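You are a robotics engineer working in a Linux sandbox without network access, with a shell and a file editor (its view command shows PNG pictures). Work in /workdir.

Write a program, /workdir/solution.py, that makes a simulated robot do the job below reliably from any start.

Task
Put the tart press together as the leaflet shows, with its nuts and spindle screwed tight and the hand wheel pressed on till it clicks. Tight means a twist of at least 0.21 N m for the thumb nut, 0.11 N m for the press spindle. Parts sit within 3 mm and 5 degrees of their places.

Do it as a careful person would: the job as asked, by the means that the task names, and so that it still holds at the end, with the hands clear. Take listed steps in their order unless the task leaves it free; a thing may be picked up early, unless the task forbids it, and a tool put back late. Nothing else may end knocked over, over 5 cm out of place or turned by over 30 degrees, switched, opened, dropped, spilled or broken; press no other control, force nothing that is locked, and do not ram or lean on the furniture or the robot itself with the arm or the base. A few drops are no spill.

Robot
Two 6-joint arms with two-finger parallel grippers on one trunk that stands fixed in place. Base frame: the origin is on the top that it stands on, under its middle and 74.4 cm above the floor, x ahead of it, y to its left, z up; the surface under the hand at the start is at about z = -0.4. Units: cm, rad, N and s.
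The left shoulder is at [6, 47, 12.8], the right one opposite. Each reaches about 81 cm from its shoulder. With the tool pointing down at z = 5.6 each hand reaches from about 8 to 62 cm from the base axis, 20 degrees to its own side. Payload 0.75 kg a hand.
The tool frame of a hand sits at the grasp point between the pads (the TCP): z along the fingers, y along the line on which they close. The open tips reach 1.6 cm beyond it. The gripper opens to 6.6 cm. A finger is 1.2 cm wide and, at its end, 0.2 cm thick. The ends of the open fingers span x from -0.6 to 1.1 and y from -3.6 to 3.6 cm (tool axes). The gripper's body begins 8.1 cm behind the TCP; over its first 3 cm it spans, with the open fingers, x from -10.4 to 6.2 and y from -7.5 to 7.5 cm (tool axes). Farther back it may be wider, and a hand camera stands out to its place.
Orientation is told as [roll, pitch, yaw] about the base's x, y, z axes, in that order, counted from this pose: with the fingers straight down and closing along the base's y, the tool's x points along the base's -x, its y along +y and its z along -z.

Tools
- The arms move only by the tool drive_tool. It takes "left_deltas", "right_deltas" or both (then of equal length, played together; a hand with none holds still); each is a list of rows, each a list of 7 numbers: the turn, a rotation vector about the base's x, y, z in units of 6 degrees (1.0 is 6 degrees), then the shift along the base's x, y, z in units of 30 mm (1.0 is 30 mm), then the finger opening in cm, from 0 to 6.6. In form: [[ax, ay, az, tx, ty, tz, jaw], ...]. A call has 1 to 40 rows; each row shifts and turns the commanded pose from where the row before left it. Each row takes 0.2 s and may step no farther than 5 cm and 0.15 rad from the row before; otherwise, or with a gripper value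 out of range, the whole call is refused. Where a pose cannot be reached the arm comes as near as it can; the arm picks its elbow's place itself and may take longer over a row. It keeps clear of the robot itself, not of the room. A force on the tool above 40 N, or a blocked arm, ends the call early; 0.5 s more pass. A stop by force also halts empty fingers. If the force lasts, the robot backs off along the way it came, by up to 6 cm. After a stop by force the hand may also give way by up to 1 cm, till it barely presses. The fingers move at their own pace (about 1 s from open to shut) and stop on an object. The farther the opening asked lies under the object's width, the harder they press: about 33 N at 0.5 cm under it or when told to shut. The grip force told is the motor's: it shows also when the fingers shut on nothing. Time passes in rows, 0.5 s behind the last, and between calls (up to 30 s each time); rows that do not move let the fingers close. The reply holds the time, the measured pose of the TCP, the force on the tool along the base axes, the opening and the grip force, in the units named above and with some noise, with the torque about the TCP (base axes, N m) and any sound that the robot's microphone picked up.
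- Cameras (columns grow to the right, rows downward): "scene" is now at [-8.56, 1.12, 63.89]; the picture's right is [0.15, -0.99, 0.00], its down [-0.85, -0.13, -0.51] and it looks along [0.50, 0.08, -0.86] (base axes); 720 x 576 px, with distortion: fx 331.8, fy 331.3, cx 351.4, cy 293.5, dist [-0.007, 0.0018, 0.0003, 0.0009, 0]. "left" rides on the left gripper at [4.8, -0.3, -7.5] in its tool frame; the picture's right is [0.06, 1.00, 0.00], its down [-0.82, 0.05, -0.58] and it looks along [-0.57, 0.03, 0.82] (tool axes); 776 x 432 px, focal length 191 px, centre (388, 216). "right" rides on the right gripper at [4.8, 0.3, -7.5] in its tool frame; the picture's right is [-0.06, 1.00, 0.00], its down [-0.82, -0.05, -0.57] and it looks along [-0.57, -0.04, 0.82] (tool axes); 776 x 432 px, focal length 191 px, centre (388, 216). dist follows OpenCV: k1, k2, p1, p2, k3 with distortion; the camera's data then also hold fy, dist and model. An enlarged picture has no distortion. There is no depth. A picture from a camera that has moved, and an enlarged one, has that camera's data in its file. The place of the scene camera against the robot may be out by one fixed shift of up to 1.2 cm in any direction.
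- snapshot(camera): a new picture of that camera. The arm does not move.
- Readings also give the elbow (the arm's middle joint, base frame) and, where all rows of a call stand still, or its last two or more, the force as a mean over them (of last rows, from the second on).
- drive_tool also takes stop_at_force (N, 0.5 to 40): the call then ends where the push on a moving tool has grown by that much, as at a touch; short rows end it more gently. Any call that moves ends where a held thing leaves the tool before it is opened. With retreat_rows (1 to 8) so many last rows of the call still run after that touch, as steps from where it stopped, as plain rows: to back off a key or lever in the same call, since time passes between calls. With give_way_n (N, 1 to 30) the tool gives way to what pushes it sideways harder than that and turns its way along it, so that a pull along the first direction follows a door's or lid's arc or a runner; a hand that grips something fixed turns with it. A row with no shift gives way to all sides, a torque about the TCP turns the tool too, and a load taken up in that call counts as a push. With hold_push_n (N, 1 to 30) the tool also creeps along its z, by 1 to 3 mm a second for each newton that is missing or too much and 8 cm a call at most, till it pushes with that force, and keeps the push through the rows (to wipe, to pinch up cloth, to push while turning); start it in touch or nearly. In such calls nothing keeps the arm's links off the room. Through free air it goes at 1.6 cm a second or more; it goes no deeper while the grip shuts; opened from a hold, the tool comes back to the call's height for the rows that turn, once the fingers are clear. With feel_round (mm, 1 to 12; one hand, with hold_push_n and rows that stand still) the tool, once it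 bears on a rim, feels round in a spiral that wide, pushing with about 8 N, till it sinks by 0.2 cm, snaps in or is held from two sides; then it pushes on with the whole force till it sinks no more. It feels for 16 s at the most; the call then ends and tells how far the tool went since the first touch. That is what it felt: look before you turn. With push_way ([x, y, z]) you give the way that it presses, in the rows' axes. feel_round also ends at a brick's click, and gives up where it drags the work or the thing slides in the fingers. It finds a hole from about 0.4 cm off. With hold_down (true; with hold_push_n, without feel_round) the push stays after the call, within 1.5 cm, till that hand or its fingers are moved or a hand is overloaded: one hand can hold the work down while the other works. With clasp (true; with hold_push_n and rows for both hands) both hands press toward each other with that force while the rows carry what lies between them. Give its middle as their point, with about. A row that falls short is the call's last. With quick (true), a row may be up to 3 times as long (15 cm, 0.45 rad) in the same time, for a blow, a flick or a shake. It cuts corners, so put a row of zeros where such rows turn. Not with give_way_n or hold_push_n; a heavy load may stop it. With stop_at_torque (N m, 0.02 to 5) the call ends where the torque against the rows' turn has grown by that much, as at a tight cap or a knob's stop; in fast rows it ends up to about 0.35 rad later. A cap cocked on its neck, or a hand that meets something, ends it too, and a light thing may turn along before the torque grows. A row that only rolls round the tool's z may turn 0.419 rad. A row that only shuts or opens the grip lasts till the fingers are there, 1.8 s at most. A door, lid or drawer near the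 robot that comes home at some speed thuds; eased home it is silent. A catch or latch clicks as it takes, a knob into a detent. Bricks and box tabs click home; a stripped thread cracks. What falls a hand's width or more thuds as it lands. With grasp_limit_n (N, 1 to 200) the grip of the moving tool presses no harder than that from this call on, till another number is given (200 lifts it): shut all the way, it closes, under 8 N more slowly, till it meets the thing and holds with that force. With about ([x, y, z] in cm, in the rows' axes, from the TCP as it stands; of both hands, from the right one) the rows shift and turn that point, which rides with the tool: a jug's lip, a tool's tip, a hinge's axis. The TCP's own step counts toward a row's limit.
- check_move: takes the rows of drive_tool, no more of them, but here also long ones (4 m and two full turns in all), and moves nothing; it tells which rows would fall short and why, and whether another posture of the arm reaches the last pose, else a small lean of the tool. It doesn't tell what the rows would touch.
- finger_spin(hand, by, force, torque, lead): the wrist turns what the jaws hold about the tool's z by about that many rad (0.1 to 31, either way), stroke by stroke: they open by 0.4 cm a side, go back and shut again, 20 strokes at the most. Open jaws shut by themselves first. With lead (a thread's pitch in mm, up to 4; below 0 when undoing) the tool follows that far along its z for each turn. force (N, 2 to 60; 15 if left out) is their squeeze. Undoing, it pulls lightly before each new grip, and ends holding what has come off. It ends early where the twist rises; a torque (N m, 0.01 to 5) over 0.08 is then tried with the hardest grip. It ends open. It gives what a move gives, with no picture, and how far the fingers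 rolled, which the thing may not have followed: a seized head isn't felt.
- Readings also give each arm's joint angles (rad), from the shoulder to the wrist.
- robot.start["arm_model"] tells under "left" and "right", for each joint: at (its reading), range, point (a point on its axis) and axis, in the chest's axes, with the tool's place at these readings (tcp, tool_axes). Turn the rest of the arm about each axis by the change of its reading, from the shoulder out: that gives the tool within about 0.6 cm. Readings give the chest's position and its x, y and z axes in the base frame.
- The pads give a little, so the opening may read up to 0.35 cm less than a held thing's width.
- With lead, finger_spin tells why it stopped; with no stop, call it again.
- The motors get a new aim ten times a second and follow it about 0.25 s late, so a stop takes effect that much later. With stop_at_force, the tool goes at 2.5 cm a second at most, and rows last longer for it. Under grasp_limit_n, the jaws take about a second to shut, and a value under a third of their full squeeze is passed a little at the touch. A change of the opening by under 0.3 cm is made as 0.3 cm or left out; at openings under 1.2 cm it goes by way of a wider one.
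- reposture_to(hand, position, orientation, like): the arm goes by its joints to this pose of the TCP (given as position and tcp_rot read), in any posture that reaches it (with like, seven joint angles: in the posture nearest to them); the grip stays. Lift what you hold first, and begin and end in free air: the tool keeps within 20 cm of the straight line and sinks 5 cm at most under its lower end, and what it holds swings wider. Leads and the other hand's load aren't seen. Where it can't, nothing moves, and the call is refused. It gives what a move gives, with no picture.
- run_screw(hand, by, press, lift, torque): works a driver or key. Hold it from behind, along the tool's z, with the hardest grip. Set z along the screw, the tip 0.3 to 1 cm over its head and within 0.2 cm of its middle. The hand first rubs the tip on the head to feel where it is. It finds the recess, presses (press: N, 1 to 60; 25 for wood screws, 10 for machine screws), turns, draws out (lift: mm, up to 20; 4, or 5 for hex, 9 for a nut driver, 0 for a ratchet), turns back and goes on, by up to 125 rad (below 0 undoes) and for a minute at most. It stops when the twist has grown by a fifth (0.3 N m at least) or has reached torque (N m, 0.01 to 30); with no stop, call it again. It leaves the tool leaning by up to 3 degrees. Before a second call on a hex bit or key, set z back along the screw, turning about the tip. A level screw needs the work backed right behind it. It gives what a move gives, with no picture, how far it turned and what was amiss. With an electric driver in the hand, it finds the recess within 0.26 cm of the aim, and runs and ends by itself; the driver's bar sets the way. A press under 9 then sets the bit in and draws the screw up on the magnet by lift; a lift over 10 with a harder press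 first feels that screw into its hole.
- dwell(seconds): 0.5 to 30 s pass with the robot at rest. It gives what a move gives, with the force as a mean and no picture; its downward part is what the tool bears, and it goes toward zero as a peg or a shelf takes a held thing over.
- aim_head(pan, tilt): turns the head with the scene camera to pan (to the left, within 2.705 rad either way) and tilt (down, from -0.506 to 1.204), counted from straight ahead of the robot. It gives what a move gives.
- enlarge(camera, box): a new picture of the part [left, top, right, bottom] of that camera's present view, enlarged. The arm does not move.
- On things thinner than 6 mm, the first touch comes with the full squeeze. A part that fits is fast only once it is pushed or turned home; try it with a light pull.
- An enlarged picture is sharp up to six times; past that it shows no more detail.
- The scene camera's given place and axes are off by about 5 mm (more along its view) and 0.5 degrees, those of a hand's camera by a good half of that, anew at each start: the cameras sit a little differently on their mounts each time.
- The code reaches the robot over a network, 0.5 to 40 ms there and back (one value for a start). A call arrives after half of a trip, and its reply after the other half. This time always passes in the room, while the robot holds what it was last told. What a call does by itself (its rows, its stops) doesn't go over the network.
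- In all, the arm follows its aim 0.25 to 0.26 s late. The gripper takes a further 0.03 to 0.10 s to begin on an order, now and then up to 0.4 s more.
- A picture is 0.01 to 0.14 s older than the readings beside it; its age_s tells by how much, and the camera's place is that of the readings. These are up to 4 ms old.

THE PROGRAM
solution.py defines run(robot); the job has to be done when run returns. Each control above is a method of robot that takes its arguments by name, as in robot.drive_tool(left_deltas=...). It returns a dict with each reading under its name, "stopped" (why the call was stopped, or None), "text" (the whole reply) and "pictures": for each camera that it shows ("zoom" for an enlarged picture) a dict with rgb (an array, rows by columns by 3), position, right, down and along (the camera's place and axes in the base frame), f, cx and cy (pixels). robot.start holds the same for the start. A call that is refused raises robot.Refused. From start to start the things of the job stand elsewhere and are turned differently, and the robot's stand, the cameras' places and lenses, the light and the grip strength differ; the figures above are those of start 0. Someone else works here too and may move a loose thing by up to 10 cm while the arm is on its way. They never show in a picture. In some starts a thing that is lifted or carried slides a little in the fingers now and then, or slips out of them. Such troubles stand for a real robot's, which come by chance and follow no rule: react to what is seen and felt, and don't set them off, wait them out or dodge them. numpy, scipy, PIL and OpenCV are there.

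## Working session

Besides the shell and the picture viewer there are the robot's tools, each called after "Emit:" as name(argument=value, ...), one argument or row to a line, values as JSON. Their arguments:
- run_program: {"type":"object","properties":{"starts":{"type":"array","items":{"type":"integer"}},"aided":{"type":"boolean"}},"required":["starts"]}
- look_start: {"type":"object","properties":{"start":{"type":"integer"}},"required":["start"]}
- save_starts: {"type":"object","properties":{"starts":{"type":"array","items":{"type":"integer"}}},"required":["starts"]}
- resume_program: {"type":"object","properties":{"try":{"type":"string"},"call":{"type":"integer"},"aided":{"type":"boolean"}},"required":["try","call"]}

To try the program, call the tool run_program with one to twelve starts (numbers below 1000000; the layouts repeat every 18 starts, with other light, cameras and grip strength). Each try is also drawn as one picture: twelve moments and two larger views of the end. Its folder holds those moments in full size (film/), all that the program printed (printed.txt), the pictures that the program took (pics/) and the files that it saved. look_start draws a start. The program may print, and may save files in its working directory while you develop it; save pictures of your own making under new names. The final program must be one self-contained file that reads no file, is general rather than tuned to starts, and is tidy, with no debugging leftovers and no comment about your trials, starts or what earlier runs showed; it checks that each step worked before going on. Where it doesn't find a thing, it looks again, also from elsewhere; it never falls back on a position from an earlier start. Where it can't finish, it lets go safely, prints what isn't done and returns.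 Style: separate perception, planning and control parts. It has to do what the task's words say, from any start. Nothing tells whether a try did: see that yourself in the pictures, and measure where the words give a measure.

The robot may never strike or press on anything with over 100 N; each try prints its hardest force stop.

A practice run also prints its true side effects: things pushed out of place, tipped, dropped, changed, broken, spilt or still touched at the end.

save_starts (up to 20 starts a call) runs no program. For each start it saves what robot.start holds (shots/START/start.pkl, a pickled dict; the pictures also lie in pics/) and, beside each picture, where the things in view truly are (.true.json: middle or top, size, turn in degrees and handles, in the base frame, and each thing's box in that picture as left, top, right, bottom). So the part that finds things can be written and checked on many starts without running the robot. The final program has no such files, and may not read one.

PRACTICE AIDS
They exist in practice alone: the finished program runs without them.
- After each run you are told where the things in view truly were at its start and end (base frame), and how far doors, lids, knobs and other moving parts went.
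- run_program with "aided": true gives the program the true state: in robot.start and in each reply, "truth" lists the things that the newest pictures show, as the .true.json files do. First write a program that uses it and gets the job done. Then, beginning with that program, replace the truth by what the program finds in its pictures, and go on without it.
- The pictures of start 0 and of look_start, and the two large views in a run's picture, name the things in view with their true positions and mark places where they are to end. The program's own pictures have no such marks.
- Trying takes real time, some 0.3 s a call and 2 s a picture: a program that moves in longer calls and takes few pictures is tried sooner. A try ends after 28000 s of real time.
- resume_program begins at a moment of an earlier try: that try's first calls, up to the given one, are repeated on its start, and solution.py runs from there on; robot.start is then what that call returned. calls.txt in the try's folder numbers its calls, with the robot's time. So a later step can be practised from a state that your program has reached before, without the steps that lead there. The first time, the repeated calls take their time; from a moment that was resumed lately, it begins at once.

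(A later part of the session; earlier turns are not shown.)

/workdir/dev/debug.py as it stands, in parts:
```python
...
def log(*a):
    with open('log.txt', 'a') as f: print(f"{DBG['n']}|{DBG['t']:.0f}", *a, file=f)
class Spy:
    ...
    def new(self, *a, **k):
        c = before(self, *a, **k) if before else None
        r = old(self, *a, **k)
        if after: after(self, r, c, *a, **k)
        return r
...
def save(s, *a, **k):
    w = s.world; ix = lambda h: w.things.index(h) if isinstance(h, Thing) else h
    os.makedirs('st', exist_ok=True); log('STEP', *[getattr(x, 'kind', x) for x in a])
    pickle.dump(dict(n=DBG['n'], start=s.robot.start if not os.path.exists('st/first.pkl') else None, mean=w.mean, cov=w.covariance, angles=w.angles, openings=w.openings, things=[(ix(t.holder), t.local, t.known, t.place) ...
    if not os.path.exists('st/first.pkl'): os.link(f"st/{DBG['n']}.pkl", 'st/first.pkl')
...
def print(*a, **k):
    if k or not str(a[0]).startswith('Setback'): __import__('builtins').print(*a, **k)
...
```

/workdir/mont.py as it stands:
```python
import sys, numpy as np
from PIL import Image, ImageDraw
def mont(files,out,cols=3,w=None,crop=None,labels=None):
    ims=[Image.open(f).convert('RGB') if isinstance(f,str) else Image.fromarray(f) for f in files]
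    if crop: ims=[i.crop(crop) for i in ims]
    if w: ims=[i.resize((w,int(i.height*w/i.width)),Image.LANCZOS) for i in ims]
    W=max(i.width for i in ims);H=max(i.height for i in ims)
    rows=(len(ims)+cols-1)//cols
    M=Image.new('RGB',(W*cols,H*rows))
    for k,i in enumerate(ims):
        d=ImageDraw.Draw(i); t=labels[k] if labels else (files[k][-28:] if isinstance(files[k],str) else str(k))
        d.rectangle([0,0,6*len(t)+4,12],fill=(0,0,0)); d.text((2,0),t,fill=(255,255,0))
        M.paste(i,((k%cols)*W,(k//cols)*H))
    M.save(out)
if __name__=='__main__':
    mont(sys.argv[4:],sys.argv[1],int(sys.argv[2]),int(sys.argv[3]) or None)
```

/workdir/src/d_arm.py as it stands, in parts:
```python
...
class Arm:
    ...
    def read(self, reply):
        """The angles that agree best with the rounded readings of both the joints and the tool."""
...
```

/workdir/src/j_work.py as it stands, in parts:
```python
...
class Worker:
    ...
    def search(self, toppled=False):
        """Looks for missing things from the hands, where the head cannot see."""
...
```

```bash
cd /workdir && for x in "042_start61 455" "042_start62 380" "042_start69 376"; do set -- $x; echo == $1; grep -B18 -E "^$2\|[0-9]+ put" runs/$1/log.txt | sed -n '/took/,$p' | cut -c1-150; done; python - <<'E'
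import re,glob,numpy as np
R=[]
for f in sorted(glob.glob('/workdir/runs/05[012]*/log.txt')):
    L=open(f).read().split('\n')
    for i,l in enumerate(L):
        if 'put spring on base' in l:
            j=max(k for k in range(i) if ' took ' in L[k])
            v=[list(map(float,re.search(r'spring \S+ \[(.*)\]',x)[1].split())) for x in L[j:i-1] if ' look ' in x]
            t=[x for x in L[:j] if ' take ' in x][-1]
            tl=re.search(r'\[(.*?)\]',t)[1].split()
            v=np.array(v)
            print(f[14:26],'tilt %2.0f'%np.hypot(float(tl[3]),float(tl[4])),np.hypot(v[:,3],v[:,4]).round(1),np.hypot(*v[:,:2].sum(0)).round(1),v[:,2].sum().round(1))
E
```

```text
== 042_start61
== 042_start62
338|436   took 2.85 13.6
340|438   look tool [-0.2 -0.2 0.0 -0.1 0.1 0.0] base 0.00 [-0.0 -0.0 -0.0] spring 0.91 [0.8 -3.3 -0.6 -2.8 -0.8 -0.0]
342|442   look tool [-0.7 0.1 0.1 0.1 0.0 0.0] base 0.80 [-0.2 -0.1 -0.0] spring 0.91 [-0.3 -0.9 -1.0 -2.2 0.2 0.0]
347|447   desc 5 to 12.77 got 12.71 [0.7 0.3 0.3 -0.0 0.2] [2.1 -2.2 4.1]
348|447   look tool [0.2 -0.1 0.1 -0.0 0.0 0.0] base 0.79 [0.1 -0.2 0.0] spring 0.91 [0.1 0.3 -0.1 -0.3 -0.2 -0.0]
351|450   desc 3 to 11.87 got 11.90 [0.1 0.0 0.4 0.4 0.1] [-0.2 -0.9 4.6]
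352|451   desc 1 to 1.00 got 11.50 [-2.3 2.8 1.1 0.9 -0.0] [2.7 -4.4 14.6]
358|458   desc 5 to 12.77 got 12.85 [0.4 -0.1 1.4 1.2 0.2] [8.1 -12.5 2.4]
359|458   look tool [-0.2 -0.1 0.2 -0.0 0.1 0.1] base 0.79 [0.0 -0.4 -0.0] spring 0.91 [-0.1 0.7 0.6 0.5 0.1 0.0]
363|462   desc 4 to 11.87 got 11.64 [-0.5 0.1 0.1 0.0 0.1] [1.8 -2.6 4.3]
376|477   desc 13 to 1.00 got 0.94 [-0.5 -0.6 -0.3 0.2 0.3] [0.5 -0.6 4.5]
380|480   look tool [0.1 0.1 -0.2 -0.1 -0.1 0.0] base 0.80 [0.7 0.1 0.0] spring 0.92 [1.1 -0.4 0.4 -0.6 0.6 -0.0]
380|480 put spring on base [-95.8 -0.1 22.2 0.4 0.8 18.9]
== 042_start69
324|433   took 2.75 12.8
326|435   look tool [0.3 0.0 0.4 0.0 -0.0 -0.0] base 0.88 [0.0 0.1 -0.0] spring 0.94 [0.7 3.8 -0.1 3.6 -0.9 -0.0]
328|439   look tool [-0.2 0.3 0.0 0.0 0.0 -0.0] base 0.89 [0.1 0.0 0.1] spring 0.95 [0.2 0.7 0.0 0.9 -0.3 -0.0]
333|445   desc 5 to 12.77 got 12.85 [0.2 1.2 0.1 0.0 0.1] [10.2 15.4 5.5]
334|445   look tool [-0.3 0.5 -0.1 -0.0 0.0 0.0] base 0.86 [-0.0 0.0 0.0] spring 0.95 [0.1 0.2 0.2 0.3 -0.1 -0.0]
337|448   desc 3 to 11.87 got 11.77 [-0.9 -0.7 -0.2 0.1 0.0] [10.1 15.7 16.7]
338|449   desc 1 to 1.00 got 11.69 [-1.6 -0.8 -0.4 0.2 -0.0] [8.1 15.4 16.7]
342|453   desc 3 to 12.77 got 12.52 [-1.1 -0.0 0.0 -0.0 0.0] [3.8 5.0 4.2]
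343|453   look tool [-0.1 0.2 0.3 0.0 0.1 0.0] base 0.85 [0.1 0.2 0.0] spring 0.95 [-0.5 -0.4 0.4 -0.5 0.4 -0.0]
345|455   desc 2 to 11.87 got 11.72 [0.9 -0.9 0.3 -0.8 -0.1] [10.8 15.6 12.8]
347|457   desc 2 to 1.00 got 11.70 [0.3 -1.8 -0.3 -0.4 -0.1] [9.1 15.6 17.7]
351|461   desc 3 to 12.77 got 12.36 [-0.3 -0.4 0.3 -0.8 -0.1] [6.5 10.7 5.7]
352|461   look tool [-0.1 0.2 0.0 0.0 -0.0 0.0] base 0.88 [-0.0 0.0 -0.0] spring 0.95 [0.1 0.5 0.6 0.5 -0.1 -0.0]
353|462   desc 1 to 11.87 got 11.79 [-0.2 -0.3 0.3 -0.6 0.0] [8.3 12.8 6.8]
372|484   desc 19 to 1.00 got 1.01 [-1.1 -0.7 -0.1 0.2 -0.2] [3.2 3.6 5.5]
376|488   look tool [-0.1 0.1 0.0 0.0 0.0 -0.1] base 0.89 [0.0 -0.3 -0.1] spring 0.95 [-0.4 0.1 0.2 1.4 -0.2 0.0]
376|488 put spring on base [-96.6 0.2 22.0 -0.8 1.1 -135.8]
050_start100 tilt 24 [1.  0.6 0.4] 2.9 -0.3
050_start100 tilt 24 [0.9 1.  0.5] 2.6 -0.6
050_start104 tilt 12 [0.5 0.2 0.1] 1.8 -0.8
050_start104 tilt  0 [0.1 0.2 0.1] 0.8 -2.5
050_start105 tilt 12 [1.  0.4 0.4] 1.4 -0.2
050_start105 tilt  0 [0.7 0.2 0. ] 1.4 -1.6
050_start107 tilt 24 [1.  0.7 0.4] 2.9 -0.4
050_start107 tilt  0 [0.7 0.2 0.2] 1.5 -0.5
050_start122 tilt 12 [0.4 0.4 0.2] 2.2 -2.3
050_start122 tilt  0 [0.1 0.1 0. ] 0.2 -2.7
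050_start123 tilt 12 [1.1 0.4 0.3] 1.9 0.3
050_start123 tilt  0 [0.5 0.1 0.3] 1.1 -1.2
050_start94/ tilt  0 [0.4 0.1 0.2] 1.1 -0.3
050_start94/ tilt  0 [0.4 0.2 0.1] 1.1 0.2
050_start96/ tilt  0 [0.2 0.4 0.4] 0.1 0.0
050_start96/ tilt  0 [0.4 0.2 0.2] 1.6 -2.0
050_start97/ tilt 24 [1.1 0.6 0.3] 2.3 -2.3
050_start97/ tilt  0 [0.4 0.1 0. ] 0.1 -0.4
050_start99/ tilt 12 [0.8 0.3 0.1] 2.3 -2.8
050_start99/ tilt  0 [0.6 0.5 0.1] 0.4 -0.3
051_start126 tilt 24 [0.6 0.7 0.4] 2.1 -1.4
051_start126 tilt  0 [0.2 0.2 0.3] 0.9 -1.8
051_start127 tilt 12 [0.6 0.4 0.4] 2.2 -2.5
051_start127 tilt  0 [0.4 0.1 0.3] 1.2 -1.8
051_start128 tilt 12 [0.7 0.5 0.6] 3.0 -2.1
051_start128 tilt  0 [0.6 0.2 0.4] 1.8 -1.2
051_start129 tilt 12 [0.7 0.6 0.4] 2.7 -2.5
051_start129 tilt  0 [0.5 0.3 0.2] 1.1 -1.6
051_start130 tilt  0 [0.4 0.4 0.2] 1.4 -0.1
051_start130 tilt  0 [0.6 0.3 0.2] 1.3 0.4
051_start131 tilt 12 [0.9 0.3 0.4] 2.4 -1.9
051_start131 tilt  0 [0.5 0.1 0.2] 2.2 -2.3
051_start132 tilt 24 [0.8 1.1 0.3] 3.6 0.3
051_start132 tilt  0 [0.3 0.1 0. ] 1.1 -2.5
051_start140 tilt 12 [0.2 0.1 0.1] 0.3 -1.2
051_start140 tilt  0 [0.3 0.1 0.3] 1.2 -2.7
051_start141 tilt 12 [1.1 0.6 0.1] 1.7 0.2
051_start141 tilt  0 [0.5 0.  0. ] 0.2 -1.5
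051_start143 tilt 24 [1.  0.6 0.4] 2.7 0.2
051_start143 tilt  0 [0.6 0.1 0.4] 1.1 -1.0
052_start133 tilt 24 [0.7 0.8 0.4] 4.4 -2.9
052_start133 tilt  0 [0.6 0.1 0.2] 0.2 -0.6
052_start134 tilt 24 [0.7 0.5 0.1] 3.1 -1.9
052_start135 tilt 12 [0.8 0.3 0.3] 2.8 -2.7
052_start135 tilt  0 [0.6 0.1 0.1] 0.4 -0.4
052_start136 tilt 24 [1.2 0.5 0.3] 2.2 -1.5
052_start136 tilt 12 [0.9 0.2 0.1] 2.7 -2.6
052_start137 tilt 12 [1.1 0.5 0.3] 3.3 -0.5
052_start137 tilt 12 [1.1 0.3 0.4] 3.7 -1.8
052_start138 tilt 24 [0.8 0.6 0.5] 3.0 -0.4
052_start138 tilt  0 [0.4 0.1 0.1] 0.9 -1.2
052_start139 tilt 12 [1.  0.4 0.3] 1.8 0.5
052_start139 tilt  0 [0.5 0.3 0.4] 1.5 0.4
052_start142 tilt 24 [1.3 0.3 0. ] 3.6 -2.0
052_start142 tilt  0 [0.6 0.1 0.3] 0.9 -3.5
052_start150 tilt 24 [0.6 0.5 0.8] 3.8 -0.5
052_start150 tilt  0 [0.2 0.2 0.2] 1.5 -2.2
052_start158 tilt 12 [0.5 0.4 0.4] 1.1 -1.2
052_start158 tilt  0 [0.1 0.1 0.2] 1.0 -2.5
```

```bash
cd /workdir && ls runs/052_start134/pics | grep -E "^0?(37|38|39|44|46|47)" | head -40; cat runs/052_start134/pics/*390*.json; cat dev/lib.py | head -60; sed -n 90,120p dev/debug.py
```

```text
037_left.json
037_left.png
039_zoom.json
039_zoom.png
370_zoom.json
370_zoom.png
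379_zoom.json
379_zoom.png
382_zoom.json
382_zoom.png
388_zoom.json
388_zoom.png
441_zoom.json
441_zoom.png
474_zoom.json
474_zoom.png
import os,glob,json,pickle,sys,time
os.environ['OMP_NUM_THREADS']='1';os.environ['OPENBLAS_NUM_THREADS']='1'
for _f in sorted(glob.glob('/workdir/src/*.py')): exec(compile(open(_f).read(),_f,'exec'))
sys.path.insert(0,'/workdir')
from mont import mont
from PIL import Image
np.set_printoptions(suppress=True,linewidth=200,precision=2)
NAMES={'tart press base':'base','centring peg':'peg','cup die':'die'}
def kind_of(n):
    for k,w in (('base','base'),('peg','peg'),('die','die'),('tin','tin'),('spring','spring'),('plate','plate'),('bush','bush'),('bar','bar'),('bridge','bridge'),('punch','punch'),('nut','nut'),('spindle','spindle'),('wheel','wheel'),('block','block')):
        if w in n.split(): return k
def load(f):
    d=json.load(open(f[:-4]+'.json')); d['rgb']=np.array(Image.open(f).convert('RGB')); return d
def start(s): return pickle.load(open(f'/workdir/shots/{s}/start.pkl','rb'))
def setstate(w,r):
    for h in HANDS: w.arm_moved(h,w.arms[h].solve(read_tool(r,h)),r[h+'_grip_width'])
def draw(w,pic,things=None,met={},scale=1,cover=True):
    im=pic.rgb.copy()
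    if cover:
        c=cv2.findContours(pic.covered,cv2.RETR_LIST,cv2.CHAIN_APPROX_SIMPLE)[0]; cv2.drawContours(im,c,-1,(0,160,255),1)
    if scale!=1: im=cv2.resize(im,None,fx=scale,fy=scale,interpolation=cv2.INTER_CUBIC if scale>1 else cv2.INTER_AREA)
    back=inverse(w.camera(pic))
    for t in things or w.known():
        e=w.shown_edges(pic,t.shape,w.pose(t),t)[0]
        if not len(e): continue
        px=(pic.pixels(carried(back@w.pose(t),e[:,:3]))+.5)*scale-.5
        for p,k in zip(px,e[:,9]): cv2.circle(im,tuple(np.rint(p*8).astype(int)),5,(255,0,255) if k==1 else (0,255,255),-1,cv2.LINE_AA,3)
        if t in met: cv2.putText(im,f'{t.kind} {met[t]:.2f}',(int(px[:,0].min()),int(px[:,1].min())-3),0,.42,(0,0,0),3); cv2.putText(im,f'{t.kind} {met[t]:.2f}',(int(px[:,0].min()),int(px[:,1].min())-3),0,.42,(255,255,255),1)
    return im
def truth_pose(t): return upright([*t['centre'][:2],0],np.radians(t['yaw']))
        if RESUME: (globals().get('experiment') or Fitter.assemble)(restore(Spy(robot), RESUME))
        else: _run(Spy(robot))
    except Exception: log(traceback.format_exc()[-900:]); print('EXC')
    log('END real', round(time.time() - DBG['t0']), 'cpu', round(time.process_time()), 'MB', __import__('resource').getrusage(0).ru_maxrss // 1000)cat: 'runs/052_start134/pics/*390*.json': No such file or directory
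```

```bash
cd /workdir && ls runs/052_start134/pics | grep png | tr '\n' ' '; cat runs/052_start134/pics/370_zoom.json; python - <<'E'
from PIL import Image
import numpy as np
fs=['370','379','388','441']
ims=[Image.open(f'/workdir/runs/052_start134/pics/{f}_zoom.png').convert('RGB') for f in fs]
print([i.size for i in ims])
W=Image.new('RGB',(1600,900))
for k,i in enumerate(ims):
    W.paste(i.crop((322,60,455,360)).resize((400,900),Image.BICUBIC),(400*k,0))
W.save('/tmp/m.png')
E
```

```text
000_left.png 000_right.png 000_scene.png 005_zoom.png 006_zoom.png 007_zoom.png 008_zoom.png 009_zoom.png 010_zoom.png 013_right.png 015_right.png 018_right.png 020_right.png 023_right.png 027_left.png 029_left.png 032_left.png 034_left.png 037_left.png 039_zoom.png 051_zoom.png 053_zoom.png 060_zoom.png 078_zoom.png 080_left.png 105_zoom.png 108_zoom.png 117_zoom.png 119_zoom.png 124_zoom.png 141_zoom.png 144_left.png 167_zoom.png 169_zoom.png 178_zoom.png 180_zoom.png 187_zoom.png 205_zoom.png 209_zoom.png 219_zoom.png 221_zoom.png 234_zoom.png 238_zoom.png 248_zoom.png 251_zoom.png 257_zoom.png 279_zoom.png 281_zoom.png 292_zoom.png 294_zoom.png 301_zoom.png 307_zoom.png 311_zoom.png 321_zoom.png 323_zoom.png 336_zoom.png 340_zoom.png 349_zoom.png 351_zoom.png 358_zoom.png 368_zoom.png 370_zoom.png 379_zoom.png 382_zoom.png 388_zoom.png 410_zoom.png 414_zoom.png 423_zoom.png 425_zoom.png 431_zoom.png 441_zoom.png 453_zoom.png 474_zoom.png 487_zoom.png 490_zoom.png 491_zoom.png 504_zoom.png 518_zoom.png 529_zoom.png 541_zoom.png 553_zoom.png 564_zoom.png 577_zoom.png 578_zoom.png 590_zoom.png 604_zoom.png 617_zoom.png 629_zoom.png {"position": [16.93, -6.67, 15.19], "right": [0.9384, 0.3343, -0.0866], "down": [0.2427, -0.4601, 0.8541], "along": [0.2457, -0.8225, -0.5129], "f":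 306.0, "cx": 390.4, "cy": 345.6, "age_s": 0.032}[(776, 432), (776, 432), (776, 432), (776, 432)]
```

View /tmp/m.png

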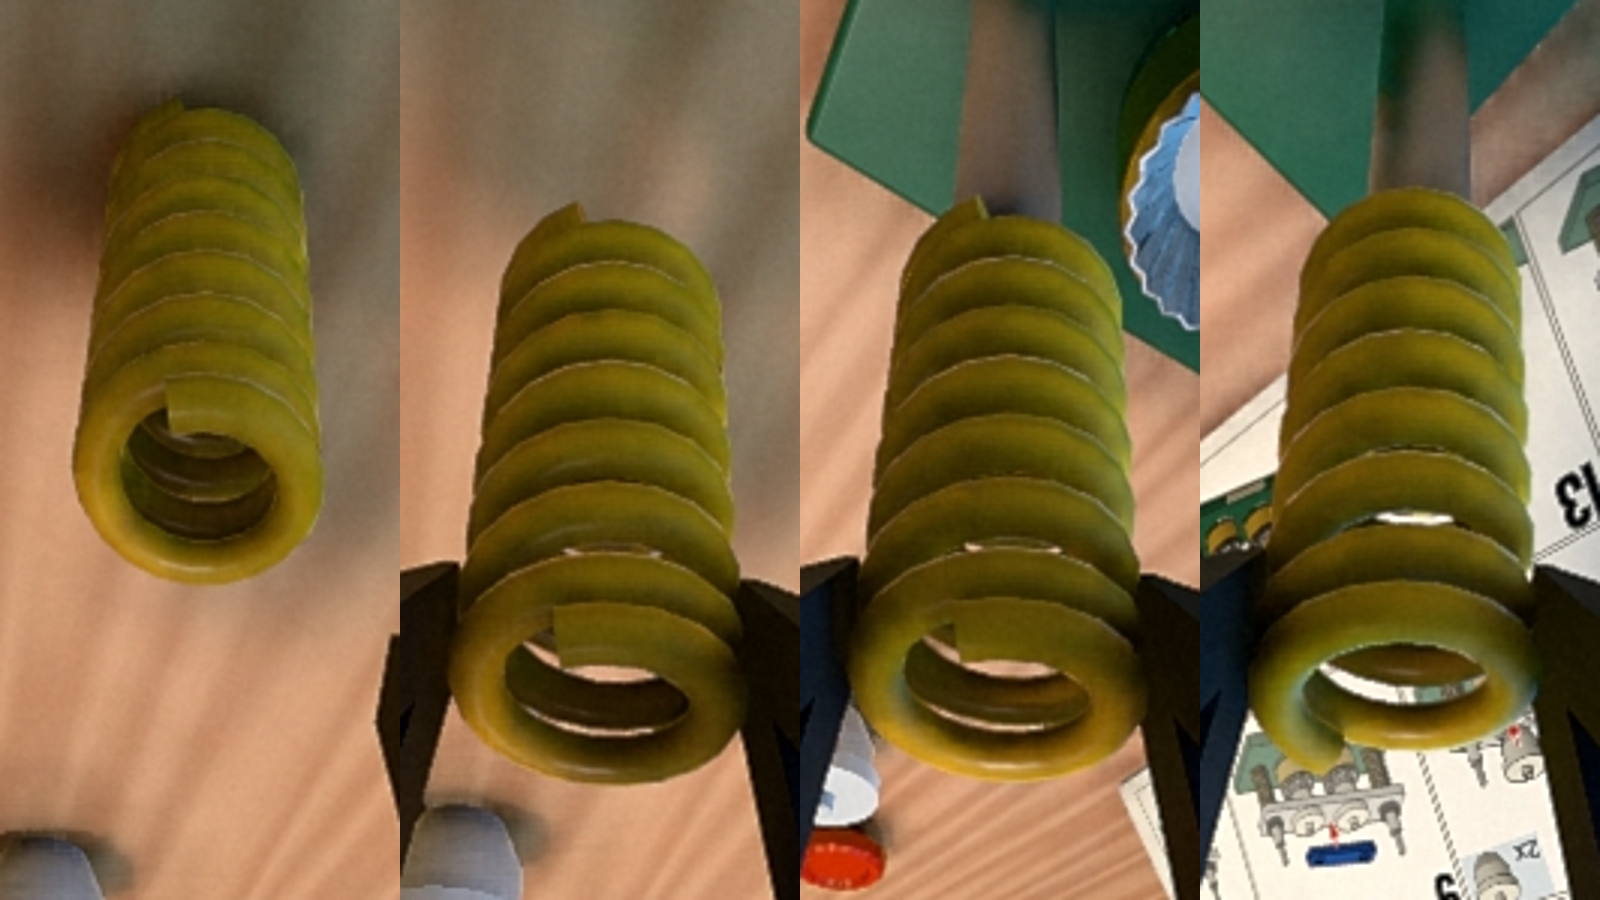

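```bash
cd /workdir && ls && wc -l src/*.py && cat mk.sh && cat dev/ed.py
```

```text
bak
dev
mk.sh
mont.py
ov.sh
pics
runs
sb.sh
shots
solution.py
src
start0
   113 src/a_head.py
   227 src/b_shapes.py
   119 src/c_parts.py
    92 src/d_arm.py
   144 src/e_picture.py
   310 src/f_world.py
   264 src/g_detect.py
   429 src/h_plan.py
   163 src/i_control.py
   224 src/j_work.py
   446 src/k_task.py
  2531 total
#!/bin/bash
# mk.sh [state.pkl [experiment.py]] : development build ; mk.sh final : clean build
cd /workdir; cat src/*.py > solution.py
[ "$1" = final ] && exit 0
[ -n "$1" ] && echo "RESUME='/workdir/$1'" >> solution.py || echo "RESUME=None" >> solution.py
cat dev/debug.py $2 >> solution.py; python -c "import ast;ast.parse(open('/workdir/solution.py').read())"
def sub(path, a, b):
    path = path if '/' in path else __import__('glob').glob('/workdir/src/' + path + '_*.py')[0]
    s = open(path).read(); assert s.count(a) == 1, (path, a, s.count(a)); open(path, 'w').write(s.replace(a, b))
def between(path, a, b, new):
    """replace from the start of a up to (not including) b"""
    path = path if '/' in path else __import__('glob').glob('/workdir/src/' + path + '_*.py')[0]
    s = open(path).read(); assert s.count(a) == 1, (path, a, s.count(a)); i = s.index(a); j = s.index(b, i + 1) if b else len(s)
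    open(path, 'w').write(s[:i] + new + s[j:])
```

```bash
cd /workdir && cat src/j_work.py
```

```text
# ======================================================================
# Looking and moving about
# ======================================================================

# Readings of the upward force that tell a touch from the joints' friction, and that send a push fit home.
TOUCH, FIRM_PUSH = 11.0, 33.0


class Worker:
    """Moves the hands about the table and keeps the world's estimate up to date."""

    HEAD = {"pan": 0.3, "tilt": 1.02}
    REST_BEARINGS = {"left": -2.45, "right": 2.45}
    STAGES = (("leaflet",), ("base",), ("peg", "die", "spring", "plate", "bush", "punch", "bar", "bridge", "nut", "wheel"),
              ("tin", "block"), ("spindle",))

    def __init__(self, robot):
        self.robot, self.world = robot, World(robot.start)
        self.hands = {name: Hand(robot, self.world, name) for name in HANDS}
        self.in_doubt, self.last_goal, self.overview = False, np.zeros(6), None

    # ---- moving

    def room(self, hand, ignored=()):
        return Room(self.world, hand.name, ignored)

    def rest_angles(self, hand):
        room = self.room(hand)
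        return room.solve(room.posture(self.REST_BEARINGS[hand.name], 30, 23))

    def park(self, hand):
        if np.abs(hand.angles - self.rest_angles(hand)).max() > 0.3:
            self.go(hand, self.rest_angles(hand))

    def go(self, hand, angles):
        self.last_goal = angles
        router = Router(self.room(hand), hand.angles, angles, max(hand.opening, hand.jaw), hand.load)
        hand.follow(router.route(), 0.75 if hand.load else 1.0)

    def travel(self, hand, tool):
        room, opening = self.room(hand), hand.jaw or hand.opening
        angles = room.solve(tool, -0.04)
        if angles is None or min(room.hand_gap(tool, opening, opening), room.arm_gap(angles, opening)) < -0.3:
            raise Setback(f"the {hand.name} arm has no room")
        for other in self.hands.values():
            if other is not hand:
                self.park(other)
        self.go(hand, angles)

    def glide(self, hand, tool, free=True):
        corners = self.room(hand).line(hand.tool, tool)
        if corners and np.abs(tool - hand.tool).max() > 1e-6:
            hand.follow(corners, 0.3, free)

    def lift(self, hand, height):
        """Takes a hand straight up by a height, or as far as it has room."""
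        def gap(rise):
            return room.hand_gap(raised(hand.tool, rise), hand.opening, hand.opening)

        room, rises = self.room(hand), np.linspace(0, height, 2 + int(height))
        free = itertools.takewhile(lambda rise: gap(rise) > min(gap(0), 0) - 0.3, rises)
        self.glide(hand, raised(hand.tool, max(free)))

    def descend(self, hand, tool, point, height, steer=0.7, firmest=TOUCH):
        """Brings a point of the tool down to a height over where a pose puts it, or till it is borne by a force.
        On the way it steers by a share of its error.  Tells the height reached."""
        miss, lag, clicks, stopped = hand.miss(tool, point), 0.0, hand.clicks, None
        for i in range(80):
            left, borne = -miss[2] - height, hand.push > TOUCH
            if (left < 0.08 or stopped or lag > 3.0 + 4.0 * borne or hand.clicks > clicks
                    or hand.push > (firmest if lag else max(firmest, 20))):
                break
            if left > (1.6 if i or not steer else 1.0) and not borne:
                stride = max(left - 1.1, 0.6) if steer else min(left - 1.1, 1.3)
                self.glide(hand, raised(tool, -miss[2] - stride), steer > 0)
            elif lag and borne and hand.force[0] > 0:
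                stride, stopped = 0.15, hand.bear_down(3.0)
            else:
                stride = 0.16 if hand.push > 25 else 0.28 if lag else min(left, 0.28)
                stopped = hand.nudge((*steer * miss[:2], -stride), steer * miss[5] * (abs(miss[5]) > 0.006))
            before, miss = miss, hand.miss(tool, point)
            sunk = miss[2] - before[2]
            lag = lag + stride - sunk if sunk < 0.6 * stride else 0.0
        return -miss[2]

    # ---- looking

    def picture(self, hand, zoom=1.0, at=None):
        if zoom == 1:
            return Picture(hand.name, self.robot.snapshot(camera=hand.name)["pictures"][hand.name])
        whole = Picture(hand.name, self.robot.start["pictures"][hand.name])
        size = whole.size / zoom
        corner = np.clip(whole.pixels(carried(inverse(self.world.camera(whole)), at)) - size / 2, 0, whole.size - size)
        box = [int(n) for n in np.r_[corner, corner + size]]
        return Picture(hand.name, self.robot.enlarge(camera=hand.name, box=box)["pictures"]["zoom"])

    def scene_picture(self):
        whole, tiles = Picture("scene", self.robot.start["pictures"]["scene"]), []
        size = np.minimum(np.array([0.78, 0.66]) * whole.focal, whole.size * (0.343, 0.4))
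        for place in itertools.product((-1.48, -0.5, 0.48), (-0.99, -0.01)):
            corner = np.clip(whole.size / 2 + size * place, 0, whole.size - size)
            box = [int(n) for n in np.r_[corner, corner + size]]
            tiles.append(self.robot.enlarge(camera="scene", box=box)["pictures"]["zoom"])
        return self.world.cover_robot(Picture("scene", joined(tiles)))

    def look(self, hand, focus=(), zoom=1.0, at=None):
        """Fits the things on the table, then the press, then each thing in focus.  Tells how well each was seen."""
        world = self.world
        picture = world.cover_robot(self.picture(hand, zoom, at))
        others = [thing for thing in world.known() if thing not in focus and thing.holder not in HANDS]
        press = [thing for thing in others if world.base in (thing, thing.holder)]
        seen = world.fit(picture, [thing for thing in others if thing not in press])
        seen.update(world.fit_press(picture, press))
        for thing in focus:
            seen.update(world.fit(picture, [thing]))
        self.note_absences(picture, {thing: seen[thing] for thing in others if thing in seen})
        return seen

    def note_absences(self, picture, seen):
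        """Forgets the loose things that a picture ought to show plainly, but doesn't."""
        for thing, met in seen.items():
            if met < World.SEEN and thing.holder is None and thing.kind != "leaflet":
                share = self.world.shown_edges(picture, thing.shape, self.world.pose(thing), thing)[1]
                distance = np.linalg.norm((self.world.pose(thing) - self.world.camera(picture))[:3, 3])
                if share > 0.6 and thing.shape.bound * picture.focal / distance > 10:
                    self.world.forget(thing)
                    self.in_doubt = True

    def detect(self, view, toppled=False):
        """Looks in a view for the things whose places aren't known.  A long part that has fallen may lie propped up."""
        def rests_of(kind):
            shape = SHAPES[kind]
            return shape.rests + [shape.tipped(0.35)] * (kind in propped) if toppled else shape.rests[:1]

        propped = [thing.kind for thing in self.world.things if thing.handled and not thing.shape.round]
        for kinds in self.STAGES:
            missing = [thing for thing in self.world.things if thing.kind in kinds and not thing.known]
            found = view.find(missing, rests_of) if missing else {}
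            for thing, find in found.items():
                thing.score, lying = find.score, 0.05 * (find.pose[2, 2] < 0.98)
                frame = find.pose if lying else upright(find.pose[:3, 3], yaw_of(find.pose))
                self.world.put(thing, None, frame, (10, 10, lying, lying, lying, 0.3 * (lying or not thing.shape.round)))
                if thing.kind in propped:
                    self.world.loosen(thing, (0, 0, 1, 0.2, 0.2, 0.1))
            self.world.fit(view.picture, list(found), search=False, most=len(found))

    def survey(self):
        """Looks over the whole table from the head."""
        for hand in self.hands.values():
            with contextlib.suppress(Setback):
                if not hand.load:
                    self.park(hand)
        self.overview = None
        picture = self.scene_picture()
        loose = [thing for thing in self.world.known() if thing.holder is None]
        self.note_absences(picture, self.world.fit(picture, loose, most=len(loose)))
        self.overview = View(self.world, picture)
        for _ in range(2):
            self.detect(self.overview, toppled=bool(loose))
        self.world.chart(*self.overview.terrain())

    def calibrate(self, hand):
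        """Learns the arm's errors from a few different views of the table."""
        places = [self.world.pose(thing)[:3, 3] for thing in self.world.known()]
        way = np.median(places, 0) - hand.arm.shoulder
        for i, (bearing, *posture) in enumerate(((0, 30, 26, 0, 0), (0.25, 42, 24, 0.9, 0.1), (-0.25, 42, 24, -0.9, 0.3),
                                                 (0, 28, 22, 0, -0.25), (0.1, 47, 23, 0.3, 0.15))):
            with contextlib.suppress(Setback):
                self.travel(hand, self.room(hand).posture(np.arctan2(way[1], way[0]) + bearing, *posture))
                picture = self.picture(hand)
                if i == 0:
                    self.world.fit_fingers(picture)
                self.world.fit(self.world.cover_robot(picture), self.world.known(), most=14)

    def search(self, toppled=False):
        """Looks for missing things from the hands, where the head cannot see."""
        for name, bearing, reach in (("left", 1.0, 18), ("left", 0.2, 45), ("left", 1.6, 20), ("left", 0.2, 20),
                                     ("left", -0.6, 45), ("left", -1.2, 25), ("right", 0.2, 20), ("right", 0.8, 45),
                                     ("right", 1.4, 25)):
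            if all(thing.known for thing in self.world.things):
                return
            hand = self.hands[name]
            with contextlib.suppress(Setback):
                self.travel(hand, self.room(hand).posture(bearing, reach, 22))
                self.look(hand)
                self.detect(View(self.world, self.world.cover_robot(self.picture(hand))), toppled)
                self.world.chart(*self.overview.terrain())

    def rummage(self, thing, holder, x, span, rests, guided=False):
        """Looks in the head's last picture for a thing that rests on another, within a span of a place along that,
        unless it has been found plainly elsewhere.  Nothing but its guide may pass through it."""
        def allows(find):
            middle = carried(inverse(frame) @ find.pose, thing.shape.middle)
            return find.score > thing.score and within(np.abs(middle), (0, 0), span) and (guided or not find.is_pierced(solid))

        if thing.score > 0.72:
            return
        frame, reach = self.world.pose(holder) @ pose((x, 0, 0)), np.hypot(*span)
        solid = Room(self.world, "left", [thing]).points
        among = [other for other in self.world.known() if other is thing or other.kind == "leaflet"
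                 or holder in (other, other.holder) and other.kind != thing.kind]
        for find in self.overview.find([thing], lambda kind: rests, frame[:2, 3] - reach, frame[:2, 3] + reach, among,
                                       allows).values():
            thing.score = find.score
            self.world.put(thing, holder, find.pose, (0.4, 0.4, 0.5, 0.12, 0.12, 0.1))

    def unfold(self):
        """Swings the arms out of the head's view."""
        for hand in self.hands.values():
            room = self.room(hand)
            for _ in range(3):
                with contextlib.suppress(Setback):
                    if abs(hand.angles[0] - self.REST_BEARINGS[hand.name]) > 0.2:
                        hand.follow([room.solve(room.posture(hand.angles[0], 28, 29)), self.rest_angles(hand)])

    def get_ready(self):
        self.unfold()
        self.robot.aim_head(**self.HEAD)
        self.survey()
        for hand in reversed(self.hands.values()):
            self.calibrate(hand)
        self.search()
```

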